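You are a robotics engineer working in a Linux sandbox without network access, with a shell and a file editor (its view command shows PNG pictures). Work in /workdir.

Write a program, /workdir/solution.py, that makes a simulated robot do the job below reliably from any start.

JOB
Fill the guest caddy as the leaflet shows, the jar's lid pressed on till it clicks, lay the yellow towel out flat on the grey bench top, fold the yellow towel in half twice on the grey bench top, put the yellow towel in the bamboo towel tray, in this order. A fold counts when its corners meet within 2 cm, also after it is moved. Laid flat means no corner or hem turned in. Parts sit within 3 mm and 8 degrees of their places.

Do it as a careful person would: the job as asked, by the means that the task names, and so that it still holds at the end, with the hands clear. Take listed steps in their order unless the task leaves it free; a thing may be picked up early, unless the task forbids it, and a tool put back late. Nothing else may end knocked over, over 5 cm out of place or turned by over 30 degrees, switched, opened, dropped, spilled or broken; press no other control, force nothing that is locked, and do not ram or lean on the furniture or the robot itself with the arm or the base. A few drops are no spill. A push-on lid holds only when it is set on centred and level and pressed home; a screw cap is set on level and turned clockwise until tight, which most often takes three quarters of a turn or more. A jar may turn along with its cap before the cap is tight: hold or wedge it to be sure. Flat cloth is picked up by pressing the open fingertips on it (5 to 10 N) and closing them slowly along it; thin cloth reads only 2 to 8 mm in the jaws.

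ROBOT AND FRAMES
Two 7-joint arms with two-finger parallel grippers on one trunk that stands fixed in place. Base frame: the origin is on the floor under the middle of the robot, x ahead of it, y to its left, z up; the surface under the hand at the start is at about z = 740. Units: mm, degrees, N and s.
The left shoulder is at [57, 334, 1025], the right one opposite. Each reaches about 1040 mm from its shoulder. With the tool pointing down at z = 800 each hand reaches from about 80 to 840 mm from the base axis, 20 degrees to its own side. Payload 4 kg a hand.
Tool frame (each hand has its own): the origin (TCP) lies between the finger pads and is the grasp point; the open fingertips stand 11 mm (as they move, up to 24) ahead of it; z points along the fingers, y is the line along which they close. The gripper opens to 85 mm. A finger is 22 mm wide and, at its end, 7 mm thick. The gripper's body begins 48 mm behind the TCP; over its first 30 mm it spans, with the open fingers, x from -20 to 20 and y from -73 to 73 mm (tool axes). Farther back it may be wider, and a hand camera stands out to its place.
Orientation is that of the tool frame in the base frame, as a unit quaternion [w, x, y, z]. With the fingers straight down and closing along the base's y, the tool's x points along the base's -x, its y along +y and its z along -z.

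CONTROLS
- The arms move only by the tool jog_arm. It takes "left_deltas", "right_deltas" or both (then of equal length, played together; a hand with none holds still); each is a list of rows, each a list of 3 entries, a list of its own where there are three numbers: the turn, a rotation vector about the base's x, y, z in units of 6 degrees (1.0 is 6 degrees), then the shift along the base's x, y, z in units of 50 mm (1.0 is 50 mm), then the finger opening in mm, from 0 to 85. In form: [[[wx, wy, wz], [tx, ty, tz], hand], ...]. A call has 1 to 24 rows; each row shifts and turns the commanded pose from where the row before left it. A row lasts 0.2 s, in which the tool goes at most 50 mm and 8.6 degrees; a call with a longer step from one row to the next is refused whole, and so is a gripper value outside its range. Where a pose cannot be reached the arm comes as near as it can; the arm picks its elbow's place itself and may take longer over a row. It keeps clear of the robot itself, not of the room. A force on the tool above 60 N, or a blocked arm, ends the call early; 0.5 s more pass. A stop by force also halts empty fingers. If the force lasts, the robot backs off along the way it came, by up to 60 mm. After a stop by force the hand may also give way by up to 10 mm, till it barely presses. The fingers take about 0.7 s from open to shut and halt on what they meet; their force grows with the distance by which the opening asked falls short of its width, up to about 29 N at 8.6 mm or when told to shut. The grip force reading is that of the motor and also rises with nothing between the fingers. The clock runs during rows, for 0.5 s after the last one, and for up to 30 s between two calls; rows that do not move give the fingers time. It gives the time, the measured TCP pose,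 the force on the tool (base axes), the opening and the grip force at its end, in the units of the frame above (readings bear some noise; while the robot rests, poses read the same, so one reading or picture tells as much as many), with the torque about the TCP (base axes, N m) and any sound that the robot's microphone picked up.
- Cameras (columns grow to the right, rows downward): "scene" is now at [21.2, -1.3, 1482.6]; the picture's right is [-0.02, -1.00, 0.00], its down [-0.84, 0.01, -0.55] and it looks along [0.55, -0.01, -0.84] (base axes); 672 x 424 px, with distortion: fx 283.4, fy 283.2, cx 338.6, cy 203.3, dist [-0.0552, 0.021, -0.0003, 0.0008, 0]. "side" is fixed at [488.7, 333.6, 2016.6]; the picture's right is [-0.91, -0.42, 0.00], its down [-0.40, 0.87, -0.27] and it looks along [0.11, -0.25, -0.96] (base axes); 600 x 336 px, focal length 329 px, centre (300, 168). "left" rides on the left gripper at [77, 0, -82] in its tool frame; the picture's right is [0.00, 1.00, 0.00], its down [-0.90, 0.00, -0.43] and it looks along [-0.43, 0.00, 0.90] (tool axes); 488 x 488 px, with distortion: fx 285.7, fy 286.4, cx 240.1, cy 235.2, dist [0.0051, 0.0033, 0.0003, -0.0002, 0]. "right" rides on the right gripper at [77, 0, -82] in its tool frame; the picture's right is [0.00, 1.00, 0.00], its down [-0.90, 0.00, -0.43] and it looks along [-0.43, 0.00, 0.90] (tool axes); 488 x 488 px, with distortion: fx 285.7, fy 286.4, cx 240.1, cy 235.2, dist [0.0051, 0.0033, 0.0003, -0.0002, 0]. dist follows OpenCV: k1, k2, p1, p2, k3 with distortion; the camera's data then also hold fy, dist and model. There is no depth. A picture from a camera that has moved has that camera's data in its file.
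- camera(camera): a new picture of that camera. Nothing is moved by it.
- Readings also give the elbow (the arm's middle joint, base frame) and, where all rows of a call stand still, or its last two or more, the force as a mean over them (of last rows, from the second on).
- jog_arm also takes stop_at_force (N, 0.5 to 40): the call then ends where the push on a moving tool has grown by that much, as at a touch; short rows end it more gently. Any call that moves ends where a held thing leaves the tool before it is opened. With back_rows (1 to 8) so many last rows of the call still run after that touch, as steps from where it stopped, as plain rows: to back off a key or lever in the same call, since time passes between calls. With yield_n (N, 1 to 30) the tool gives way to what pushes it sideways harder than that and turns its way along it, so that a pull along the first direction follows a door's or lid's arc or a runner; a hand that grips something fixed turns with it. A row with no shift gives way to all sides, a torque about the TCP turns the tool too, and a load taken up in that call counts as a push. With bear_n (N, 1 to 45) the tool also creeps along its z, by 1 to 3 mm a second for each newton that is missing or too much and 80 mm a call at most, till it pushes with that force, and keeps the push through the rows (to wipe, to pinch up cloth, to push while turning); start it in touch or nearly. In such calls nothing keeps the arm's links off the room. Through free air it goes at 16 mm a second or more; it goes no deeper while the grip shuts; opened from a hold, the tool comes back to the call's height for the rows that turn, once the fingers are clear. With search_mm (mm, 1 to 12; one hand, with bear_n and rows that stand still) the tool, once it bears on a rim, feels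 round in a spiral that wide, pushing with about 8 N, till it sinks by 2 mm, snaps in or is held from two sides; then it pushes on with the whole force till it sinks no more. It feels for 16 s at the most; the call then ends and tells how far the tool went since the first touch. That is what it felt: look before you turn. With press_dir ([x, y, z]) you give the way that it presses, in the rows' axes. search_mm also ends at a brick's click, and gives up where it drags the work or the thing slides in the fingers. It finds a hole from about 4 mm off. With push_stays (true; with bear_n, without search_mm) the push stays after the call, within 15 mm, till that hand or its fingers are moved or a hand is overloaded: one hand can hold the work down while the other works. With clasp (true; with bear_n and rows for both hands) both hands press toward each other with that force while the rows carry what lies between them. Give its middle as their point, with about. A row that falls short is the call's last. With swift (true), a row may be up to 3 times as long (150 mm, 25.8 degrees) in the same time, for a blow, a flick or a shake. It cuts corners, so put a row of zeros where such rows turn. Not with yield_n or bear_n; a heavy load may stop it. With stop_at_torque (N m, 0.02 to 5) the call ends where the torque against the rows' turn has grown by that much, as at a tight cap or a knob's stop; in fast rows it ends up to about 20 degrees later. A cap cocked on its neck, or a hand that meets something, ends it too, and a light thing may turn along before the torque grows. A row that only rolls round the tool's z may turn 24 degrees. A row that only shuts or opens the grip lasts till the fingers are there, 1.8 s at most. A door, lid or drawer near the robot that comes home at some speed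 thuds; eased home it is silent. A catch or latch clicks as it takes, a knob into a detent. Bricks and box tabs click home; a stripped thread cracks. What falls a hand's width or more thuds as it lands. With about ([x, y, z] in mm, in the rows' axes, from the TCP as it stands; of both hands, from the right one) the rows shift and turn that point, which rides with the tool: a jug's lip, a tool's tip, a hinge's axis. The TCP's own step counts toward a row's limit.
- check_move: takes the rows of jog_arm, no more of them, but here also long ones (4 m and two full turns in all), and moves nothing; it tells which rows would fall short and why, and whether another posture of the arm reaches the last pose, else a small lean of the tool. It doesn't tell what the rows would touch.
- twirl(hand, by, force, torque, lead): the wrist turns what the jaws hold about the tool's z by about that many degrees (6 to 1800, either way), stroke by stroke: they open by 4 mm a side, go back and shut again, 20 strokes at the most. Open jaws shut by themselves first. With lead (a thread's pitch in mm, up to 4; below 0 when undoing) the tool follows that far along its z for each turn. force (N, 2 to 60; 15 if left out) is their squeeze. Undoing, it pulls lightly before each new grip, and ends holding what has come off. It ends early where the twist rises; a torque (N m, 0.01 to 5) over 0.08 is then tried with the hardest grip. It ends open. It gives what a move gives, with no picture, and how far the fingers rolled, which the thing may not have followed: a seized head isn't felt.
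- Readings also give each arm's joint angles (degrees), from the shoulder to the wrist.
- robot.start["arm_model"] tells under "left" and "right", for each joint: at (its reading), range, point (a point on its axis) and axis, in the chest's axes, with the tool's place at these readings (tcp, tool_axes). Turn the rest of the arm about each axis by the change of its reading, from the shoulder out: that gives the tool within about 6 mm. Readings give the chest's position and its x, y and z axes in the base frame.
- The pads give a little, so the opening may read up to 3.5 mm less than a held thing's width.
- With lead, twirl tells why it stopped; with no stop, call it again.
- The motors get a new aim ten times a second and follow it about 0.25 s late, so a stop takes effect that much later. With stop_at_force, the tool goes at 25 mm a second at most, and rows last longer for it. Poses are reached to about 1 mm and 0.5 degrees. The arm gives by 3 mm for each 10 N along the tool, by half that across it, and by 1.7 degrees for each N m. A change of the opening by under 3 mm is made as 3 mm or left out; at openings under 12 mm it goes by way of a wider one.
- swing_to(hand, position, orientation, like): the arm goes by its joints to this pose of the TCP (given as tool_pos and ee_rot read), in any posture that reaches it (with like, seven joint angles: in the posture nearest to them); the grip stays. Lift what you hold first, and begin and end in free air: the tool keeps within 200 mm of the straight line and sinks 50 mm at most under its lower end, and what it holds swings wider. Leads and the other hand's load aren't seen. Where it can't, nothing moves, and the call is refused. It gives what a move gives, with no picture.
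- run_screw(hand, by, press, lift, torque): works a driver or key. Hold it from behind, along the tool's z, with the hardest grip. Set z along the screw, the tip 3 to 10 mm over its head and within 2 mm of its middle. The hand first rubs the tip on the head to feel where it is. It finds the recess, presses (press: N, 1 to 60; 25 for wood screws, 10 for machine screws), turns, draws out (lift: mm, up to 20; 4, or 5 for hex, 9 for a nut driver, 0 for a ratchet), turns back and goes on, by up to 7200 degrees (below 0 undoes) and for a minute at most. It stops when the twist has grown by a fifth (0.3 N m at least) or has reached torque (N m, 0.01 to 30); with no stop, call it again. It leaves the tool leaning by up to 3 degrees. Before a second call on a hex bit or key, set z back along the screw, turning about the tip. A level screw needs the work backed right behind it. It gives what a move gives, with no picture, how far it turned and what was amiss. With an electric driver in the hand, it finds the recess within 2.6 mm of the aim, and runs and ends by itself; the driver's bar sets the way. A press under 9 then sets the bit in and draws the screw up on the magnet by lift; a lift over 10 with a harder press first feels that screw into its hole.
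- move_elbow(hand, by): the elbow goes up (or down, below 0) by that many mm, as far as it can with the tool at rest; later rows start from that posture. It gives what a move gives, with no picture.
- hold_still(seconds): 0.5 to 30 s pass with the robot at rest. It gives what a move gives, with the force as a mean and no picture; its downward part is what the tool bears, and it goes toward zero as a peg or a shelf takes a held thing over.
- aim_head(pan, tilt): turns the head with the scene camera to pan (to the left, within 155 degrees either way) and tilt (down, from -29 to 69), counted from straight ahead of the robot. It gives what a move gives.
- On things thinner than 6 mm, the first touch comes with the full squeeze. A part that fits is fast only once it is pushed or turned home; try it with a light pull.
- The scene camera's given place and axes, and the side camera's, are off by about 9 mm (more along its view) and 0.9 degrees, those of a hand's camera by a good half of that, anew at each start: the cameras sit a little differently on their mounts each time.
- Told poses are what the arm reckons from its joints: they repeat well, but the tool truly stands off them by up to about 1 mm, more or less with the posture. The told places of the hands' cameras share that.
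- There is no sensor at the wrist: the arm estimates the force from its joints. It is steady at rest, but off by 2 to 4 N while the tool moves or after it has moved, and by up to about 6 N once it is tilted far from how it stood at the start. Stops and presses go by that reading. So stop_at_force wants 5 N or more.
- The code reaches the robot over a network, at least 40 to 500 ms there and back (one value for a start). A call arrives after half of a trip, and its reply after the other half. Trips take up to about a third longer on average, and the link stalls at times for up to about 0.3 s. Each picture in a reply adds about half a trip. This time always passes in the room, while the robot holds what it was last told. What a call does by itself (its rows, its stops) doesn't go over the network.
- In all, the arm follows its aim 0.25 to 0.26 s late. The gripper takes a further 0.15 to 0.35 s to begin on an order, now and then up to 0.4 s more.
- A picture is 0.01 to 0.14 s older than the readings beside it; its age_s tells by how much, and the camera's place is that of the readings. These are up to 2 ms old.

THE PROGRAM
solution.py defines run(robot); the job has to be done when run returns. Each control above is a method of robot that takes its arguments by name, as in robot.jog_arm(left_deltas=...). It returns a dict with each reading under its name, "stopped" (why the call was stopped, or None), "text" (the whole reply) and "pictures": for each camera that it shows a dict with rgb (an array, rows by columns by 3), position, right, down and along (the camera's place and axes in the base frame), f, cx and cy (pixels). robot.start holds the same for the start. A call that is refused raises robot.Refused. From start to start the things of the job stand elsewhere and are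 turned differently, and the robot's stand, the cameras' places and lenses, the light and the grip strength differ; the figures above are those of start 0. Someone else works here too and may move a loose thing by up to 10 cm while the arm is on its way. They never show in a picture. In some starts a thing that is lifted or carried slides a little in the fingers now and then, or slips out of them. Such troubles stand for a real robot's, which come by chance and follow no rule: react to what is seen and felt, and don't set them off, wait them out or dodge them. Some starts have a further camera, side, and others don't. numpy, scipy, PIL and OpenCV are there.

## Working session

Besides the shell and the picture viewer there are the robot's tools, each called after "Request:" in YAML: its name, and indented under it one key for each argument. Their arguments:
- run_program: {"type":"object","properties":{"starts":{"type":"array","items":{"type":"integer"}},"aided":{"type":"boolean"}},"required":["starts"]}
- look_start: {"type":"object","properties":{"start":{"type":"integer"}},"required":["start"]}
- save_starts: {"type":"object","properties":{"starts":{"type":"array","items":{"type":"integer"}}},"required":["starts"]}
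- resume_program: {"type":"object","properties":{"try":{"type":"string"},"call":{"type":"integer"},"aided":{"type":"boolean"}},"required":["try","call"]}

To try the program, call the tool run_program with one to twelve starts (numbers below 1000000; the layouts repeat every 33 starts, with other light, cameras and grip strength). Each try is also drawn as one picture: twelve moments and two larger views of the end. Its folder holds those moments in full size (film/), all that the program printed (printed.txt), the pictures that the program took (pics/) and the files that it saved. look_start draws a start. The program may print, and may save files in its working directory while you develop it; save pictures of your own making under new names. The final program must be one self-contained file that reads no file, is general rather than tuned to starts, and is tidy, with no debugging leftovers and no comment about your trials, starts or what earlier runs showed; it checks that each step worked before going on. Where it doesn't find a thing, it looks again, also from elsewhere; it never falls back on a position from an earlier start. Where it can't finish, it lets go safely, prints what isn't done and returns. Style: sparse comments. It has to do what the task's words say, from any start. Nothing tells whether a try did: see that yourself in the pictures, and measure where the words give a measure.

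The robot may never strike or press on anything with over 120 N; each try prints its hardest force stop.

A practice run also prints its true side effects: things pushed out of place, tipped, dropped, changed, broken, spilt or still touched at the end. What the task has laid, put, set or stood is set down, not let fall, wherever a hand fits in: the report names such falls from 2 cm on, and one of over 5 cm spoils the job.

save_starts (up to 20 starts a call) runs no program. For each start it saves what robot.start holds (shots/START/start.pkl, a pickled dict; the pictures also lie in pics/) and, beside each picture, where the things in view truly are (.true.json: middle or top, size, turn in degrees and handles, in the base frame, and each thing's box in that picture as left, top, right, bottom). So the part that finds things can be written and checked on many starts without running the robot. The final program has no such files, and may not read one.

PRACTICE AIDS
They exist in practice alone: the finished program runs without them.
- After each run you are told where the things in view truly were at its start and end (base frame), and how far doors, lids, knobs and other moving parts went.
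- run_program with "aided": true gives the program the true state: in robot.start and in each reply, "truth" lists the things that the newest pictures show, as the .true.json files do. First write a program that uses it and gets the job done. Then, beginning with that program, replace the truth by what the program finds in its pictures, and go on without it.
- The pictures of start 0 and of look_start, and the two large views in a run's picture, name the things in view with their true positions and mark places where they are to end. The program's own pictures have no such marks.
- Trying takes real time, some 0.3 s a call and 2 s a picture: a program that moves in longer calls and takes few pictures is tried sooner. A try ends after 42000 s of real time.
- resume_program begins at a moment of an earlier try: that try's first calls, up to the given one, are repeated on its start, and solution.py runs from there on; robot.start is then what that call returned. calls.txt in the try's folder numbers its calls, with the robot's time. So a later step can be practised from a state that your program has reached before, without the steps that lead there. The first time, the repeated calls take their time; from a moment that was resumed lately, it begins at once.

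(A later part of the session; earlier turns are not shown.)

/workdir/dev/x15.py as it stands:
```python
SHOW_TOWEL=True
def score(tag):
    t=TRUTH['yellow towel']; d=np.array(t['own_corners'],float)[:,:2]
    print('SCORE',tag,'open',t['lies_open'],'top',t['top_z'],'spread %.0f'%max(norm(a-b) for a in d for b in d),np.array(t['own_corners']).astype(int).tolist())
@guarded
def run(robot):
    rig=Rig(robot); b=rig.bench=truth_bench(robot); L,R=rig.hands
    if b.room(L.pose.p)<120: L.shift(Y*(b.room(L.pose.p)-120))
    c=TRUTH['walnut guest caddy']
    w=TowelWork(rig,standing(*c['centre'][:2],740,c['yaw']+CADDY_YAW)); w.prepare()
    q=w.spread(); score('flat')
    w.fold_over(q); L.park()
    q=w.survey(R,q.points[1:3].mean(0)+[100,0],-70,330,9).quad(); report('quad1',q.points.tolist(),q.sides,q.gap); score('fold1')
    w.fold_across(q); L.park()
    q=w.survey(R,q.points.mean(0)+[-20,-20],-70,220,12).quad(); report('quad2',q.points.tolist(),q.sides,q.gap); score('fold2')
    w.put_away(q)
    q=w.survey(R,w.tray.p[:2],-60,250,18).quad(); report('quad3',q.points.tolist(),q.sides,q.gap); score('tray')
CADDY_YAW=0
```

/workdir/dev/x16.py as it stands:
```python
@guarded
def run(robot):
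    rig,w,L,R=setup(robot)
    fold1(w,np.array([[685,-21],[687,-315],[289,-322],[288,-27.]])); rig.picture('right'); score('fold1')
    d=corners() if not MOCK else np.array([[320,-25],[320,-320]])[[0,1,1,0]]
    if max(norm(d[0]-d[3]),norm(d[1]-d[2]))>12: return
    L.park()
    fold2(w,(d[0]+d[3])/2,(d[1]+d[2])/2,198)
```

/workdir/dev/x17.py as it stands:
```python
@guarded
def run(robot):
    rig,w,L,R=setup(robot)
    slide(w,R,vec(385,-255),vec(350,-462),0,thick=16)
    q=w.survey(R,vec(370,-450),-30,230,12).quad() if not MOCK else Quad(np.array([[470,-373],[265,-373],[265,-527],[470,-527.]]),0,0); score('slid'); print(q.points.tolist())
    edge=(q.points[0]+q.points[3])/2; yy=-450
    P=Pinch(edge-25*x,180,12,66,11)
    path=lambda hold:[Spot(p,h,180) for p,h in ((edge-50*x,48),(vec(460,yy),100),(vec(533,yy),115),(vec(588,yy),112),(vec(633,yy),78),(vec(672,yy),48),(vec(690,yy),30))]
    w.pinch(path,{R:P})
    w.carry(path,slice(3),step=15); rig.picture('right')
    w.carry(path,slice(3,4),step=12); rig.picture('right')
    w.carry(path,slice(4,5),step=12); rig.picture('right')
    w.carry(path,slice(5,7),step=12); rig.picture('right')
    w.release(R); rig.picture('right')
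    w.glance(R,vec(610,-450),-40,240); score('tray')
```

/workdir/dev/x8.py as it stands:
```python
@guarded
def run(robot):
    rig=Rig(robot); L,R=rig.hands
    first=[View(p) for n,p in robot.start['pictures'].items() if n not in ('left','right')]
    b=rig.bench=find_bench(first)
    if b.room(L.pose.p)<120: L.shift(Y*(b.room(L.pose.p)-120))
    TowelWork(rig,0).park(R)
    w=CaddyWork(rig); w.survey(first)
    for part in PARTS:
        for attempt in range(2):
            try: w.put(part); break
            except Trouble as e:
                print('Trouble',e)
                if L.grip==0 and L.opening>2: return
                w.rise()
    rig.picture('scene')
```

```bash
cd /workdir; ls; ls dev; wc -l dev/p*.py dev/xl.py dev/x16.py dev/x17.py dev/x15.py dev/x8.py
```

```text
dev
pics
runs
shots
solution.py
start0
toy
v
base0.py
build.sh
c.sh
cal0.npy
cal1.npy
dev_common.py
exp.py
fake15.py
fake3.py
fake8.py
g.sh
geo0.py
kin0.py
last.py
lg.sh
mock.py
mockall.sh
mont.py
none.py
off.py
old2_p50.py
old3_p50.py
old4_p50.py
old4_p55.py
old_p50.py
ov.py
p10_core.py
p20_vision.py
p25_bench.py
p30_parts.py
p35_caddy.py
p40_outline.py
p50_cloth.py
p55_towel.py
pick.py
sheet.py
strip.py
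t1.py
t10.py
t11.py
t12.py
t13.py
t14.py
t15.py
t2.py
t3.py
t4.py
t5.py
t6.py
t7.py
t8.py
t9.py
tl.py
x1.py
x10.py
x11.py
x12.py
x13.py
x14.py
x15.py
x16.py
x17.py
x2.py
x3.py
x4.py
x5.py
x6.py
x7.py
x8.py
x9.py
xl.py
xlib.py
  477 dev/p10_core.py
  142 dev/p20_vision.py
   20 dev/p25_bench.py
  229 dev/p30_parts.py
  285 dev/p35_caddy.py
  124 dev/p40_outline.py
  170 dev/p50_cloth.py
  279 dev/p55_towel.py
   17 dev/pick.py
   46 dev/xl.py
    8 dev/x16.py
   15 dev/x17.py
   18 dev/x15.py
   16 dev/x8.py
 1846 total
```

```bash
cd /workdir/dev; cat p10_core.py
```

```text
"""Fills the guest caddy, then lays out, folds and puts away the yellow towel.

Lengths are in mm and angles in degrees, in the base frame unless a name says otherwise.
"""
import copy
import functools
import itertools
from collections import namedtuple

import cv2
import numpy as np
from scipy.ndimage import gaussian_filter1d, maximum_filter1d, minimum_filter1d
from scipy.optimize import least_squares
from scipy.spatial.transform import Rotation

X, Y, Z = np.eye(3)
DOWN = np.diag([-1.0, 1.0, -1.0])
BENCH_WIDTH, BENCH_DEPTH = 1140.0, 780.0
CAMERA_AT = np.array([77.0, 0.0, -82.0])
CAMERA_TILT = 25.5
JOINT_STEP = 10.0
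TOOL_BALLS = np.array([[0, 0, -260, 48], [0, 0, -210, 46], [0, 0, -165, 46], [0, 0, -120, 42], [0, 30, -70, 36],
                       [0, -30, -70, 36], [0, 22, -20, 22], [0, -22, -20, 22], [0, 14, 10, 15], [0, -14, 10, 15],
                       [82, 0, -93, 32], [52, 24, -180, 28], [52, -24, -180, 28]], float)


class Trouble(Exception):
    """A step did not work out."""


# ---------------------------------------------------------------- geometry

def vec(*parts):
    return np.hstack(parts).astype(float)


def norm(v):
    return float(np.linalg.norm(v))


def unit(v):
    return np.asarray(v, float) / max(norm(v), 1e-9)


def turn(axis, degrees):
    return cv2.Rodrigues(np.asarray(axis, float) * np.radians(degrees))[0]


def rotvec(R):
    return Rotation.from_matrix(R).as_rotvec(degrees=True)


def heading(v):
    return float(np.degrees(np.arctan2(v[1], v[0])))


def toward(degrees):
    return turn(Z, degrees) @ X


def wrap(degrees, period=360.0):
    return (degrees + period / 2) % period - period / 2


def orthonormal(M):
    u, _, v = np.linalg.svd(M)
    return u @ v


def facing(yaw, pitch=0.0):
    """Tool axes with the camera behind a hand that faces yaw; pitch swings the fingers forward."""
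    return turn(Z, yaw) @ turn(Y, -pitch) @ DOWN


def tip_ahead(opening):
    return float(np.interp(opening, [0, 20, 40, 60, 85], [24, 24, 22.5, 19, 11]))


class Pose(namedtuple("Pose", "p R")):
    def __matmul__(self, other):
        return Pose(self.p + self.R @ other.p, self.R @ other.R)

    def inverse(self):
        return Pose(-self.R.T @ self.p, self.R.T)

    def apply(self, points):
        return np.asarray(points, float) @ self.R.T + self.p

    def shifted(self, by):
        return Pose(self.p + by, self.R)

    def at_height(self, z):
        return Pose(vec(self.p[:2], z), self.R)

    def blend(self, other, t):
        return Pose(self.p + t * (other.p - self.p), turn(rotvec(other.R @ self.R.T), t) @ self.R)

    def steps_to(self, other, step, angle):
        return max(norm(other.p - self.p) / step, norm(rotvec(other.R @ self.R.T)) / angle)

    @property
    def yaw(self):
        return heading(self.R[:, 0])


def standing(x, y, z, yaw=0.0):
    return Pose(vec(x, y, z), turn(Z, yaw))


# ---------------------------------------------------------------- arms

class Chain:
    """Kinematics of one arm."""

    def __init__(self, model, chest):
        self.limits = np.array(model["range"], float)
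        self.at = np.array(model["at"], float)
        self.points = np.array(model["point"], float) + chest
        self.axes = np.array([unit(a) for a in model["axis"]])
        self.tool = Pose(vec(model["tcp"]) + chest, orthonormal(np.array(model["tool_axes"]).T))
        self.upright, points, axes = self.forward(np.zeros(7))
        self.signs = np.sign(axes.sum(1))
        self.shoulder = vec(points[0, :2], points[1, 2])
        self.lengths = np.diff(vec(points[1::2, 2], self.upright.p[2]))

    def forward(self, q):
        R, t, points, axes = np.eye(3), np.zeros(3), [], []
        for point, axis, angle in zip(self.points, self.axes, q - self.at):
            points.append(R @ point + t)
            axes.append(R @ axis)
            R = R @ turn(axis, angle)
            t = points[-1] - R @ point
        return Pose(t, R) @ self.tool, np.array(points), np.array(axes)

    def settle(self, q, goal, rounds):
        """Least joint motion onto a pose, as the arm's own controller makes it."""
        for _ in range(rounds):
            pose, points, axes = self.forward(q)
            error = np.concatenate([goal.p - pose.p, 300 * cv2.Rodrigues(goal.R @ pose.R.T)[0].ravel()])
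            if norm(error) < 1:
                break
            J = np.vstack([np.cross(axes, pose.p - points).T, 300 * axes.T])
            q = q + np.degrees(J.T @ np.linalg.solve(J @ J.T + 50 * np.eye(6), error))
        return q, norm(error)

    def follow(self, q, poses):
        """Joint angles along straight moves through the poses, or None if out of reach."""
        track, here = [q], self.forward(q)[0]
        for goal in poses:
            count = int(here.steps_to(goal, 40, 10)) + 1
            for i in range(count):
                q, error = self.settle(q, here.blend(goal, (i + 1) / count), 5)
                if error > 3:
                    return None
                track.append(q)
            here = goal
        return track

    def stations(self, q, poses):
        """Joint angles at each of the poses in turn."""
        return [q := self.follow(q, [pose])[-1] for pose in poses]

    def postures(self, goal):
        """Joint angles that reach a pose, for several places of the elbow."""
        upper, fore, hand = self.lengths
        wrist = goal.p - hand * goal.R[:, 2] - self.shoulder
        span = norm(wrist)
        if not 240 < span < upper + fore - 0.5:
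            return
        along = wrist / span
        up = unit(Z - along * along[2])
        foot = (upper ** 2 - fore ** 2 + span ** 2) / (2 * span)
        for swivel in range(-75, 76, 15):
            elbow = along * foot + turn(along, swivel) @ up * np.sqrt(upper ** 2 - foot ** 2)
            u, f = unit(elbow), unit(wrist - elbow)
            bend = np.degrees(np.arccos(np.clip(u @ f, -1, 1)))
            x = unit(f - u * (u @ f))
            shoulder = np.column_stack([x, np.cross(u, x), u])
            rest = (shoulder @ turn(Y, bend)).T @ goal.R @ self.upright.R.T
            for a, b in itertools.product(self.twists(shoulder), self.twists(rest)):
                q = wrap(vec(a, bend, b) * self.signs)
                if self.margin(q) > 0 and abs(q[0]) < 120 and abs(q[2]) < 130:
                    q, error = self.settle(q, goal, 8)
                    if error < 3:
                        yield q

    @staticmethod
    def twists(R):
        a = vec(heading(R[:2, 2]), np.degrees(np.arccos(np.clip(R[2, 2], -1, 1))), heading((-R[2, 0], R[2, 1])))
        return a, a * [1, -1, 1] + [180, 0, 180]

    def margin(self, q):
        return min((q - self.limits[:, 0]).min(), (self.limits[:, 1] - q).min())

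    def body(self, q):
        """Balls (x, y, z, radius) that stand for the arm and its gripper."""
        pose, points, _ = self.forward(q)
        links = np.vstack([np.linspace(self.shoulder, points[3], 7)[:-1], np.linspace(points[3], points[5], 6)])
        return np.vstack([np.c_[links, np.full(12, 48.0)], np.c_[pose.apply(TOOL_BALLS[:, :3]), TOOL_BALLS[:, 3]]])


def apart(a, b):
    return float((np.linalg.norm(a[:, None, :3] - b[:, :3], axis=2) - a[:, 3:] - b[:, 3]).min())


class Hand:
    """One arm and its gripper."""

    def __init__(self, rig, name):
        self.rig, self.name = rig, name
        self.side = 1 if name == "left" else -1
        self.chain = Chain(rig.state["arm_model"][name], vec(rig.state["chest position"]))
        self.grip = 85.0 if self.opening > 80 else 0.0
        self.mount, self.grey = np.zeros(6), None

    def reading(self, key):
        return self.rig.state[f"{self.name}_{key}"]

    @property
    def pose(self):
        w, x, y, z = self.reading("ee_rot")
        return Pose(vec(self.reading("tool_pos")), Rotation.from_quat([x, y, z, w]).as_matrix())

    @property
    def joints(self):
        return vec(self.reading("joint angles"))

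    @property
    def opening(self):
        return self.reading("opening")

    @property
    def force(self):
        return vec(self.reading("contact_force"))

    def awkwardness(self, q):
        bench = self.rig.bench
        pose, points, _ = self.chain.forward(q)
        elbow, wrist = points[3], points[5]
        gap = min(*bench.room([elbow, wrist, *pose.apply([[0, 0, -150], CAMERA_AT])]) - [50, 46, 42, 25],
                  min(elbow[2], wrist[2]) - bench.z - 100)
        balls = pose.apply(TOOL_BALLS[:, :3])
        near = min([(shape.distance(at, balls) - TOOL_BALLS[:, 3]).min() for shape, at in self.rig.obstacles], default=np.inf)
        return (max(0, 40 - gap) ** 2 / 120 + max(0, 18 - near) ** 2 / 25
                + max(0, 14 - self.chain.margin(q)) ** 2 / 12 + max(0, 10 - abs(q[1])) / 10
                + max(0, 210 - norm(elbow[:2])) / 10 + max(0, 130 - self.side * elbow[1]) / 40)

    def strain(self, track):
        """How awkward a run of postures is, not counting a way out of the first; from 10 on it is not safe."""
        if track is None:
            return np.inf
        costs = [self.awkwardness(q) for q in track]
        while len(costs) > 1 and costs[1] < costs[0] + 0.05:
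            del costs[0]
        jump = np.abs(np.diff(track, axis=0)).max() if len(track) > 1 else 0
        return max(costs) + max(0, jump - 22) / 3

    def eased(self, pose, axis=None):
        """The pose, leant about the fingertips just enough to be well within reach."""
        upper, fore, hand = self.chain.lengths
        tips = pose.apply([0, 0, 24])
        axis = unit(np.cross(tips - self.chain.shoulder, Z)) if axis is None else axis
        for lean in sorted(range(-60, 80, 2), key=abs):
            R = turn(axis, lean) @ pose.R
            wrist = tips - (hand + 24) * R[:, 2] - self.chain.shoulder
            span = norm(wrist)
            if 290 < span < 708:
                inner = np.degrees(np.arccos((span ** 2 + fore ** 2 - upper ** 2) / (2 * span * fore)))
                forearm = turn(unit(np.cross(Z, wrist)), inner) @ unit(wrist)
                if forearm @ R[:, 2] > np.cos(np.radians(103)):
                    return Pose(tips - 24 * R[:, 2], R)
        return pose

    def clear(self, track):
        """Whether a run of postures keeps away from the other arm as it stands."""
        other = self.rig.other(self)
        there = other.chain.body(other.joints)
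        gaps = [apart(self.chain.body(q), there) for q in track]
        return min(gaps) > min(12, gaps[0] - 2)

    def ways(self, poses, limit=10.0):
        """Strain and first joint angles of the ways through the poses, best first."""
        found = []
        for q in self.chain.postures(poses[0]):
            if (q[5] > -25 or self.joints[5] < 0) and self.awkwardness(q) < limit:
                strain = max(self.awkwardness(q), self.strain(self.chain.follow(q, poses[1:])))
                if strain < limit:
                    found.append((strain, q))
        return sorted(found, key=lambda way: way[0] + norm(way[1] - self.joints) / 400)

    def can_swing(self, a, b):
        track = [a + (b - a) * t for t in np.linspace(0, 1, int(np.abs(b - a).max() / 10) + 2)]
        places = np.array([self.chain.forward(q)[0].p for q in track])
        line = np.linspace(places[0], places[-1], len(places))
        return (self.strain(track) < 10 and self.clear(track) and (places - line)[:, 2].min() > -20
                and np.linalg.norm(places - line, axis=1).max() < 70)

    def swing(self, goal, q):
        x, y, z, w = Rotation.from_matrix(goal.R).as_quat()
        self.rig.call("swing_to", hand=self.name, position=goal.p.tolist(), orientation=[w, x, y, z], like=q.tolist())
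        if self.rig.stopped:
            raise Trouble(self.rig.stopped)

    def swing_route(self, a, b, depth=3):
        """Postures that keep a swing from a to b near the straight line."""
        if self.can_swing(a, b):
            return [b]
        if depth == 0:
            return None
        middle = (a + b) / 2
        place = (self.chain.forward(a)[0].p + self.chain.forward(b)[0].p) / 2
        middle, error = self.chain.settle(middle, Pose(place, self.chain.forward(middle)[0].R), 12)
        if error > 3:
            return None
        first, second = self.swing_route(a, middle, depth - 1), self.swing_route(middle, b, depth - 1)
        return first and second and first + second

    def route(self, goal, then=(), heed=True):
        """Strain, arrival posture and swings (none for a straight move) of the best way to a pose."""
        track = self.chain.follow(self.joints, [goal])
        best = np.inf, None, []
        if track is not None and (not heed or self.clear(track)):
            best = max(self.strain(track), self.strain(self.chain.follow(track[-1], then))), track[-1], []
        for strain, q in self.ways([goal, *then], min(10, best[0] - 1.5)) if best[0] > 2 else ():
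            swings = self.swing_route(self.joints, q) if heed else [q]
            if swings:
                return strain + 1.5, q, swings
        return best

    def travel(self, goal, then=(), grip=None):
        """Goes through free air to a pose, in a posture that also suits the poses after it."""
        strain, _, swings = self.route(goal, then)
        if strain >= 10:
            raise Trouble(f"the {self.name} hand has no safe way to {goal.p.round()}")
        for q in swings:
            self.swing(goal if q is swings[-1] else self.chain.forward(q)[0], q)
        if not swings:
            self.move(goal, grip=grip)
        elif grip is not None:
            self.set_grip(grip)

    def move(self, *poses, grip=None, **options):
        if grip is not None:
            self.grip = float(grip)
        self.rig.move({self: poses}, **options)

    def shift(self, by, **options):
        self.move(self.pose.shifted(by), **options)

    def home_in(self, goal, within=0.45, tries=5):
        for _ in range(tries):
            if norm((self.pose.p - goal.p)[:2]) < within and self.pose.steps_to(goal, 1.5, 0.5) < 1:
                return
            self.move(goal)

        if opening != self.grip:
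            self.grip = float(opening)
            self.stay(1)

    def stay(self, rows, **options):
        self.rig.play({self: [(self.pose, self.grip)] * rows}, **options)

    def park(self):
        self.travel(self.eased(Pose(self.rig.bench.at(170, self.side * 360, 280), facing(self.side * 80))))

    def look(self):
        view = View(self.rig.picture(self.name), self)
        if self.grey is None:
            self.grey = view.grey(self.rig.bench)
        return view

    def look_at(self, target, yaw, pitch, distance):
        """Takes a picture with a point in the middle of the part that the fingers leave free."""
        for aside, more in itertools.product((0, -25, 25, -50, 50), (0, 12, -12, 24)):
            R = facing(yaw + aside, pitch + more)
            pose = Pose(target - R @ (CAMERA_AT + distance * turn(Y, -10) @ Z), R)
            if self.route(pose)[0] < 5:
                self.travel(pose, grip=85)
                return self.look()
        raise Trouble(f"the {self.name} hand cannot look at {target.round()}")


class Rig:
    """The robot, with its newest readings."""

    def __init__(self, robot):
        self.robot = robot
        self.state = dict(robot.start)
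        self.stopped, self.text = None, ""
        self.bench, self.obstacles = None, []
        self.hands = self.left, self.right = Hand(self, "left"), Hand(self, "right")

    def call(self, control, **arguments):
        try:
            reply = getattr(self.robot, control)(**arguments)
        except self.robot.Refused as refusal:
            raise Trouble(f"{control} was refused: {refusal}") from refusal
        self.state.update(reply)
        self.stopped, self.text = reply.get("stopped"), reply.get("text", "")
        return reply

    def picture(self, camera):
        return self.call("camera", camera=camera)["pictures"][camera]

    def wait(self, seconds):
        self.call("hold_still", seconds=seconds)

    def other(self, hand):
        return self.left if hand is self.right else self.right

    def play(self, tracks, **options):
        """Plays a list of (pose, opening) for each hand, one entry to a row."""
        rows = {}
        for hand, track in tracks.items():
            before = [hand.pose] + [pose for pose, _ in track]
            rows[f"{hand.name}_deltas"] = [
                [(rotvec(b.R @ a.R.T) / 6).tolist(), ((b.p - a.p) / 50).tolist(), float(np.clip(opening, 0, 85))]
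                for a, (b, opening) in zip(before, track)]
            hand.grip = float(track[-1][1])
        for first in range(0, len(track), 24):
            self.call("jog_arm", **{key: value[first:first + 24] for key, value in rows.items()}, **options)
            if self.stopped:
                break

    def move(self, paths, step=40.0, angle=8.0, may_stop=False, **options):
        """Moves the hands together, in straight lines through equally many poses."""
        paths = {hand: [hand.pose, *path] for hand, path in paths.items()}
        legs = [max(path[i].steps_to(path[i + 1], step, angle) for path in paths.values())
                for i in range(len(next(iter(paths.values()))) - 1)]
        marks = np.cumsum([0, *np.maximum(legs, 1e-6)])

        def pose_at(hand, time):
            t = np.interp(time, marks, np.arange(len(marks)))
            i = min(int(t), len(legs) - 1)
            return paths[hand][i].blend(paths[hand][i + 1], t - i)

        # Rows that ask for fast joints make the arm throw its elbow outward, so they are shortened.
        times = np.linspace(0, marks[-1], int(np.ceil(marks[-1])) + 1)
        effort = np.ones(len(times) - 1)
        for hand in paths:
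            track = [hand.joints]
            for time in times[1:]:
                track.append(hand.chain.settle(track[-1], pose_at(hand, time), 5)[0])
            effort = np.maximum(effort, np.abs(np.diff(track, axis=0)).max(1) / JOINT_STEP)
        spent = np.cumsum([0, *np.minimum(effort, 4)])
        times = np.interp(np.linspace(0, spent[-1], int(np.ceil(spent[-1] - 1e-6)) + 1)[1:], spent, times)
        self.play({hand: [(pose_at(hand, time), hand.grip) for time in times] for hand in paths}, **options)
        if self.stopped and not may_stop and "stop_at_force" not in options:
            raise Trouble(self.stopped)
        for hand, path in paths.items():
            if not self.stopped and "bear_n" not in options and hand.pose.steps_to(path[-1], 15, 6) > 1:
                raise Trouble(f"the {hand.name} hand fell short of {path[-1].p.round()}")


class Bench:
    """The bench top, which has walls at its sides and back."""

    def __init__(self, front, left, z):
        self.front, self.left, self.z = front, left, z

    @property
    def right(self):
        return self.left - BENCH_WIDTH

    @property
    def middle(self):
        return self.left - BENCH_WIDTH / 2

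    def at(self, x, y, height=0.0):
        return vec(self.front + x, self.middle + y, self.z + height)

    def room(self, points):
        """How far points are from the walls, and from whatever leans on the back one."""
        x, y, z = np.transpose(points)
        back = self.front + np.minimum(BENCH_DEPTH, 585 + 0.7 * (z - self.z))
        return np.minimum(BENCH_WIDTH / 2 - abs(y - self.middle), back - x)
```

```bash
cd /workdir/dev; cat p50_cloth.py; cat xl.py; cat x16.py; cat x17.py
```

```text
# ---------------------------------------------------------------- handling cloth

LEANS = {0: 0, 16: 1.6, -16: 1.6, 30: 3, -30: 3}
HOVER = 130.0
PRESS = {"press_dir": [0, 0, -1]}
Spot = namedtuple("Spot", "p height along tilt", defaults=(0.0,))


def flat(degrees):
    return toward(degrees)[:2]


class Pinch(namedtuple("Pinch", "p along thickness opening dip follow force corner", defaults=(3.0, 52.0, 0.0, True, 10.0, None))):
    """Fingers that close on the line along, which points into the cloth; the outer one may dip to the bench beside it."""

    @classmethod
    def on_hem(cls, corner, side):
        """A flat layer only gathers along a hem; side is -1 for the one clockwise of the corner's middle line."""
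        along = corner.inward + side * corner.angle / 2
        return cls(corner.p + 31 * flat(along) + 11 * flat(along - 90 * side), along, corner=corner)

    @classmethod
    def across(cls, corner):
        """A corner that is creased already gathers across its middle line."""
        depth = np.clip(28 / np.tan(np.radians(corner.angle / 2)), 26, 60)
        return cls(corner.p + depth * flat(corner.inward), corner.inward + 90, 3, 36, 0, False, 7, corner)

    def spot(self, corner, height, inward):
        """Where the fingertips are when the pinched corner is at a place."""
        turned = inward - self.corner.inward
        return Spot(corner + turn(Z, turned)[:2, :2] @ (self.p - self.corner.p), height, self.along + turned)

    @property
    def sweep(self):
        """The hand follows its outer finger, so that the inner one keeps the rest of the towel in place."""
        return toward(self.along) * self.follow * (self.opening / 2 - 4)


class Hold:
    """A pinch, with the side that the hand faces and its lean about the closing line."""

    def __init__(self, hand, pinch, twist, lean):
        self.hand, self.pinch, self.twist, self.lean = hand, pinch, twist, lean
        down = self.pose(Spot(pinch.p, pinch.thickness + 2, pinch.along), level=pinch.opening > 0)
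        R = turn(toward(pinch.along + 90), -np.degrees(pinch.dip / (pinch.opening + 7))) @ down.R
        self.down = Pose(down.apply([0, 0, 24]) - 24 * R[:, 2] - pinch.dip / 2 * Z, R)

    def pose(self, spot, level=False):
        """The tool's pose with the fingertips at a spot; its tilt leans the wrist ahead."""
        R = turn(toward(spot.along + 90), spot.tilt) @ facing(spot.along + self.twist, self.lean)
        tips = vec(spot.p, self.hand.rig.bench.z + spot.height)
        pose = self.hand.eased(Pose(tips - 24 * R[:, 2], R), R[:, 1] if level else None)
        return pose.shifted(Z * 11 * np.abs(pose.R[2, :2]).sum())

    @property
    def place(self):
        return self.hand.pose.apply([0, 0, 24])[:2]

    @property
    def along(self):
        return self.hand.pose.R[:, 1] * -np.sign(self.twist)


class Fingers:
    """Pinches, carries and drags cloth. A path is a function that gives the spots for a hold."""

    def __init__(self, rig):
        self.rig, self.holds = rig, {}

    def plan(self, pinches, path):
        """The cost of the best holds for the pinches, and those holds with their poses."""
        @functools.cache
        def option(hand, twist, lean):
            if hand in pinches:
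                hold = Hold(hand, pinches[hand], twist, lean)
                poses = [hand.eased(hold.down.shifted(HOVER * Z)), hold.down, *map(hold.pose, path(hold))]
                strain, q, _ = hand.route(poses[0], poses[1:], heed=len(pinches) == 1)
            else:
                hold, q = self.holds[hand], hand.joints
                poses = [hand.pose, hand.pose, *map(hold.pose, path(hold))]
                track = hand.chain.follow(q, poses)
                strain = min(hand.strain(track), 9) if track else np.inf
            return strain, hold, poses, strain < 10 and [hand.chain.body(q) for q in hand.chain.stations(q, poses)]

        hands = [hand for hand in self.rig.hands[::-1] if hand in pinches or hand in self.holds]
        manners = [((twist, lean), cost) for twist in (90, -90) for lean, cost in LEANS.items()]
        choices = itertools.product(*[manners if hand in pinches else [((0, 0), 0)] for hand in hands])
        best, chosen = np.inf, None
        for choice in sorted(choices, key=lambda choice: sum(cost for _, cost in choice)):
            cost = sum(cost for _, cost in choice)
            if cost >= best:
                break
            options = [option(hand, *manner) for hand, (manner, _) in zip(hands, choice)]
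            if all(bodies for *_, bodies in options):
                gap = min(map(apart, options[0][3], options[1][3])) if len(hands) == 2 else np.inf
                cost += sum(strain for strain, *_ in options) + max(0, 30 - gap) / 5
                if gap > 12 and cost < best:
                    best, chosen = cost, [(hold, poses) for _, hold, poses, _ in options if hold.hand in pinches]
        return best, chosen

    def reach(self, path, *choices):
        """Sets the fingers down for the first choice of pinches that comes easily, else for the best one."""
        best, chosen = np.inf, None
        for rank, pinches in enumerate(choices):
            if best > 4 + 3 * rank:
                cost, holds = self.plan(pinches, path)
                if cost + 3 * rank < best:
                    best, chosen = cost + 3 * rank, holds
        if chosen is None:
            raise Trouble("the towel cannot be taken there")
        report("plan", round(best, 1), [(h.hand.name, h.twist, h.lean, h.pinch.opening, h.pinch.p) for h, _ in chosen])
        for hold, poses in chosen:
            other = self.rig.other(hold.hand)
            if other not in self.holds and hold.hand.route(poses[0], poses[1:])[0] >= 10:
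                other.park()
            hold.hand.travel(poses[0], poses[1:], grip=hold.pinch.opening)
            self.holds[hold.hand] = hold
        self.rig.move({hold.hand: [hold.down.shifted(30 * Z), hold.down] for hold, _ in chosen}, step=25)
        return [hold for hold, _ in chosen]

    def pinch(self, path, *choices):
        holds = self.reach(path, *choices)
        steps, force = np.linspace(0, 1, 8), holds[0].pinch.force
        for _ in range(2):
            self.rig.play({hold.hand: [(hold.hand.pose, hold.pinch.opening)] * 3 for hold in holds}, bear_n=force, **PRESS)
            self.rig.play({hold.hand: [(hold.hand.pose.shifted(went * hold.pinch.sweep), hold.pinch.opening * (1 - shut))
                                       for went, shut in zip([0, *steps, 1], [*steps, 1, 1])] for hold in holds},
                          bear_n=force, **PRESS)
            if self.rig.stopped:
                self.rig.play({hold.hand: [(hold.hand.pose, hold.hand.opening * (1 - shut)) for shut in (*steps, 1)]
                               for hold in holds}, bear_n=force, **PRESS)
            report("pinched", [hold.hand.opening for hold in holds])
            holds = [hold for hold in holds if hold.hand.opening < 2.2]
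            if not holds:
                return
            for hold in holds:
                hold.hand.shift(15 * Z, grip=10)
                hold.hand.move(hold.down.shifted(15 * Z), grip=hold.pinch.opening)
                hold.hand.move(hold.down)
        raise Trouble("the pinch caught no cloth")

    def carry(self, path, part=slice(None), step=35, **options):
        self.rig.move({hand: [hold.pose(spot) for spot in path(hold)[part]] for hand, hold in self.holds.items()},
                      step=step, **options)

    def shake(self, by):
        self.rig.play({hand: [(hand.pose.shifted(sign * by), 0) for sign in (1, -1, 1, -1, 0)] for hand in self.holds}, swift=True)

    def release(self, *hands):
        """Undoes the pinch, so that the gathered cloth unrolls outward."""
        holds = [self.holds[hand] for hand in hands]
        self.rig.play({hold.hand: [(hold.hand.pose.shifted(-t * norm(hold.pinch.sweep) * unit(hold.along * [1, 1, 0])),
                                    16 + t * (hold.pinch.opening - 16)) for t in np.linspace(0, 1, 6)] for hold in holds})
        self.withdraw(*hands)

    def withdraw(self, *hands):
        self.rig.move({hand: [hand.pose.shifted(30 * Z), hand.eased(hand.pose.shifted(HOVER * Z))] for hand in hands})
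        for hand in hands:
            self.holds.pop(hand, None)

    def drag(self, strokes, thickness=3.0):
        """Presses shut fingers on the cloth and slides it from one point to another."""
        def path(hold):
            return [Spot(p, thickness + 2, 0) for p in np.linspace(*strokes[hold.hand], 4)[1:]]

        self.reach(path, {hand: Pinch(start, 0, thickness, 0) for hand, (start, _) in strokes.items()})
        self.carry(path, step=10, bear_n=5, **PRESS)
        self.withdraw(*strokes)
SHOW_TOWEL=True
MOCK='V' in os.environ
x,y=X[:2],Y[:2]
def corners(): return np.array(TRUTH['yellow towel']['own_corners'],float)[:,:2]
def score(tag):
    t=TRUTH['yellow towel']; d=np.array(t['own_corners'],float)
    print('SCORE',tag,'open',t['lies_open'],'top',t['top_z'],'spread %.0f'%max(norm((a-b)[:2]) for a in d for b in d),d.astype(int).tolist())
def setup(robot):
    rig=Rig(robot); b=rig.bench=truth_bench(robot)
    c=TRUTH['walnut guest caddy']; w=TowelWork(rig,standing(*c['centre'][:2],740,c['yaw'])); w.lane=b.middle-165
    w.tray=standing(*b.at(420,-440))
    return rig,w,rig.left,rig.right
def slide(w,hand,a,b,along,turned=0,thick=22,opening=60):
    path=lambda hold:[Spot(a+t*(b-a),thick-8,along+t*turned) for t in (.33,.67,1)]
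    w.reach(path,{hand:Pinch(a,along,thick,opening,0,False)})
    hand.stay(6,bear_n=7,**PRESS); h=hand.pose.p[2]-w.holds[hand].down.p[2]+thick+2
    path=lambda hold:[Spot(a+t*(b-a),h,along+t*turned) for t in (.33,.67,1)]
    w.carry(path,step=12,bear_n=5,**PRESS); w.withdraw(hand)
def fold1(w,c,tilt=30):
    rig=w.rig; L,R=rig.hands
    l,r=(c[0]+c[3])/2,(c[1]+c[2])/2; u=unit(r-l); yaw=heading(u)+90
    P={L:Pinch(l+12*u,yaw,3,56,0,False),R:Pinch(r-12*u,yaw,3,56,0,False)}; half=norm(r-l)/2-13
    def at(st): return lambda hold:[Spot(w.at(55+a,hold.hand.side*half),h,0,t) for a,h,t in st]
    lay=at([(10,225,tilt),(10,190,tilt),(28,160,tilt),(125,68,tilt),(205,12,tilt),(245,8,tilt),(265,20,tilt),(285,60,tilt)])
    path=lambda hold:[Spot(hold.pinch.p,70,yaw),Spot(hold.pinch.p,205,yaw)]+lay(hold)
    w.pinch(path,P); w.carry(path,slice(3),step=30); rig.wait(1); w.carry(path,slice(3,7),step=20); rig.picture('right')
    w.carry(path,slice(7,8),step=15); rig.picture('right')
    rig.play({h:[(h.pose,24)] for h in P}); w.carry(path,slice(8,10),step=15); rig.picture('right')
    for h in P: h.grip=0
    w.carry(at([(215,60,0),(215,22,0)]),step=20)
    w.carry(at([(240,14,0),(262,9,0),(280,9,0),(285,50,0)]),step=8); rig.picture('right')
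    w.withdraw(L,R)
def fold2(w,l,r,depth,T=60,back=64,shut=0):
    """l, r: near corners of the halved towel"""
    rig=w.rig; L,R=rig.hands; u=unit(r-l); along=heading(u); v=flat(along+90)
    P={R:Pinch(l+26*u+15*v,along,6,68,5),L:Pinch(l+26*u+(depth-24)*v,along,6,68,5)}
    goals={R:r+15*v,L:r+(depth-24)*v}; tops={R:22,L:32}; tilt={R:T,L:0}
    def at(st): return lambda hold:[Spot(goals[hold.hand]+a*u,tops[hold.hand]+h,along,t*tilt[hold.hand]) for a,h,t in st]
    def path(hold):
        start=hold.pinch.p+30*u; run=at([(-back,0,0)])(hold)[0].p-start; n=norm(run)+20
        return [Spot(start+t*run,tops[hold.hand]+6+lift*n,along,k*tilt[hold.hand]) for t,lift,k in ((0.04,0.08,0),(0.38,0.37,0.4),(0.6,0.37,0.8),(0.92,0.1,1),(1,0,1),(1,0,0))]
    w.pinch(path,P); rig.picture('right'); w.carry(path,slice(3),step=25); w.carry(path,slice(3,5),step=20); rig.picture('right')
    w.carry(path,slice(5,6),step=20); rig.picture('right')
    rig.play({h:[(h.pose.shifted(-vec(u,0)*(g/2-4)),g) for g in (20,32,44,56,56,56,56,56)] for h in P}); rig.picture('right')
    rig.move({h:[h.pose.shifted(vec(8*u,45))] for h in P},step=12); rig.picture('right')
    w.withdraw(L,R); rig.picture('right'); score('fold2')
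@guarded
def run(robot):
    rig,w,L,R=setup(robot)
    fold1(w,np.array([[685,-21],[687,-315],[289,-322],[288,-27.]])); rig.picture('right'); score('fold1')
    d=corners() if not MOCK else np.array([[320,-25],[320,-320]])[[0,1,1,0]]
    if max(norm(d[0]-d[3]),norm(d[1]-d[2]))>12: return
    L.park()
    fold2(w,(d[0]+d[3])/2,(d[1]+d[2])/2,198)
@guarded
def run(robot):
    rig,w,L,R=setup(robot)
    slide(w,R,vec(385,-255),vec(350,-462),0,thick=16)
    q=w.survey(R,vec(370,-450),-30,230,12).quad() if not MOCK else Quad(np.array([[470,-373],[265,-373],[265,-527],[470,-527.]]),0,0); score('slid'); print(q.points.tolist())
    edge=(q.points[0]+q.points[3])/2; yy=-450
    P=Pinch(edge-25*x,180,12,66,11)
    path=lambda hold:[Spot(p,h,180) for p,h in ((edge-50*x,48),(vec(460,yy),100),(vec(533,yy),115),(vec(588,yy),112),(vec(633,yy),78),(vec(672,yy),48),(vec(690,yy),30))]
    w.pinch(path,{R:P})
    w.carry(path,slice(3),step=15); rig.picture('right')
    w.carry(path,slice(3,4),step=12); rig.picture('right')
    w.carry(path,slice(4,5),step=12); rig.picture('right')
    w.carry(path,slice(5,7),step=12); rig.picture('right')
    w.release(R); rig.picture('right')
    w.glance(R,vec(610,-450),-40,240); score('tray')
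```

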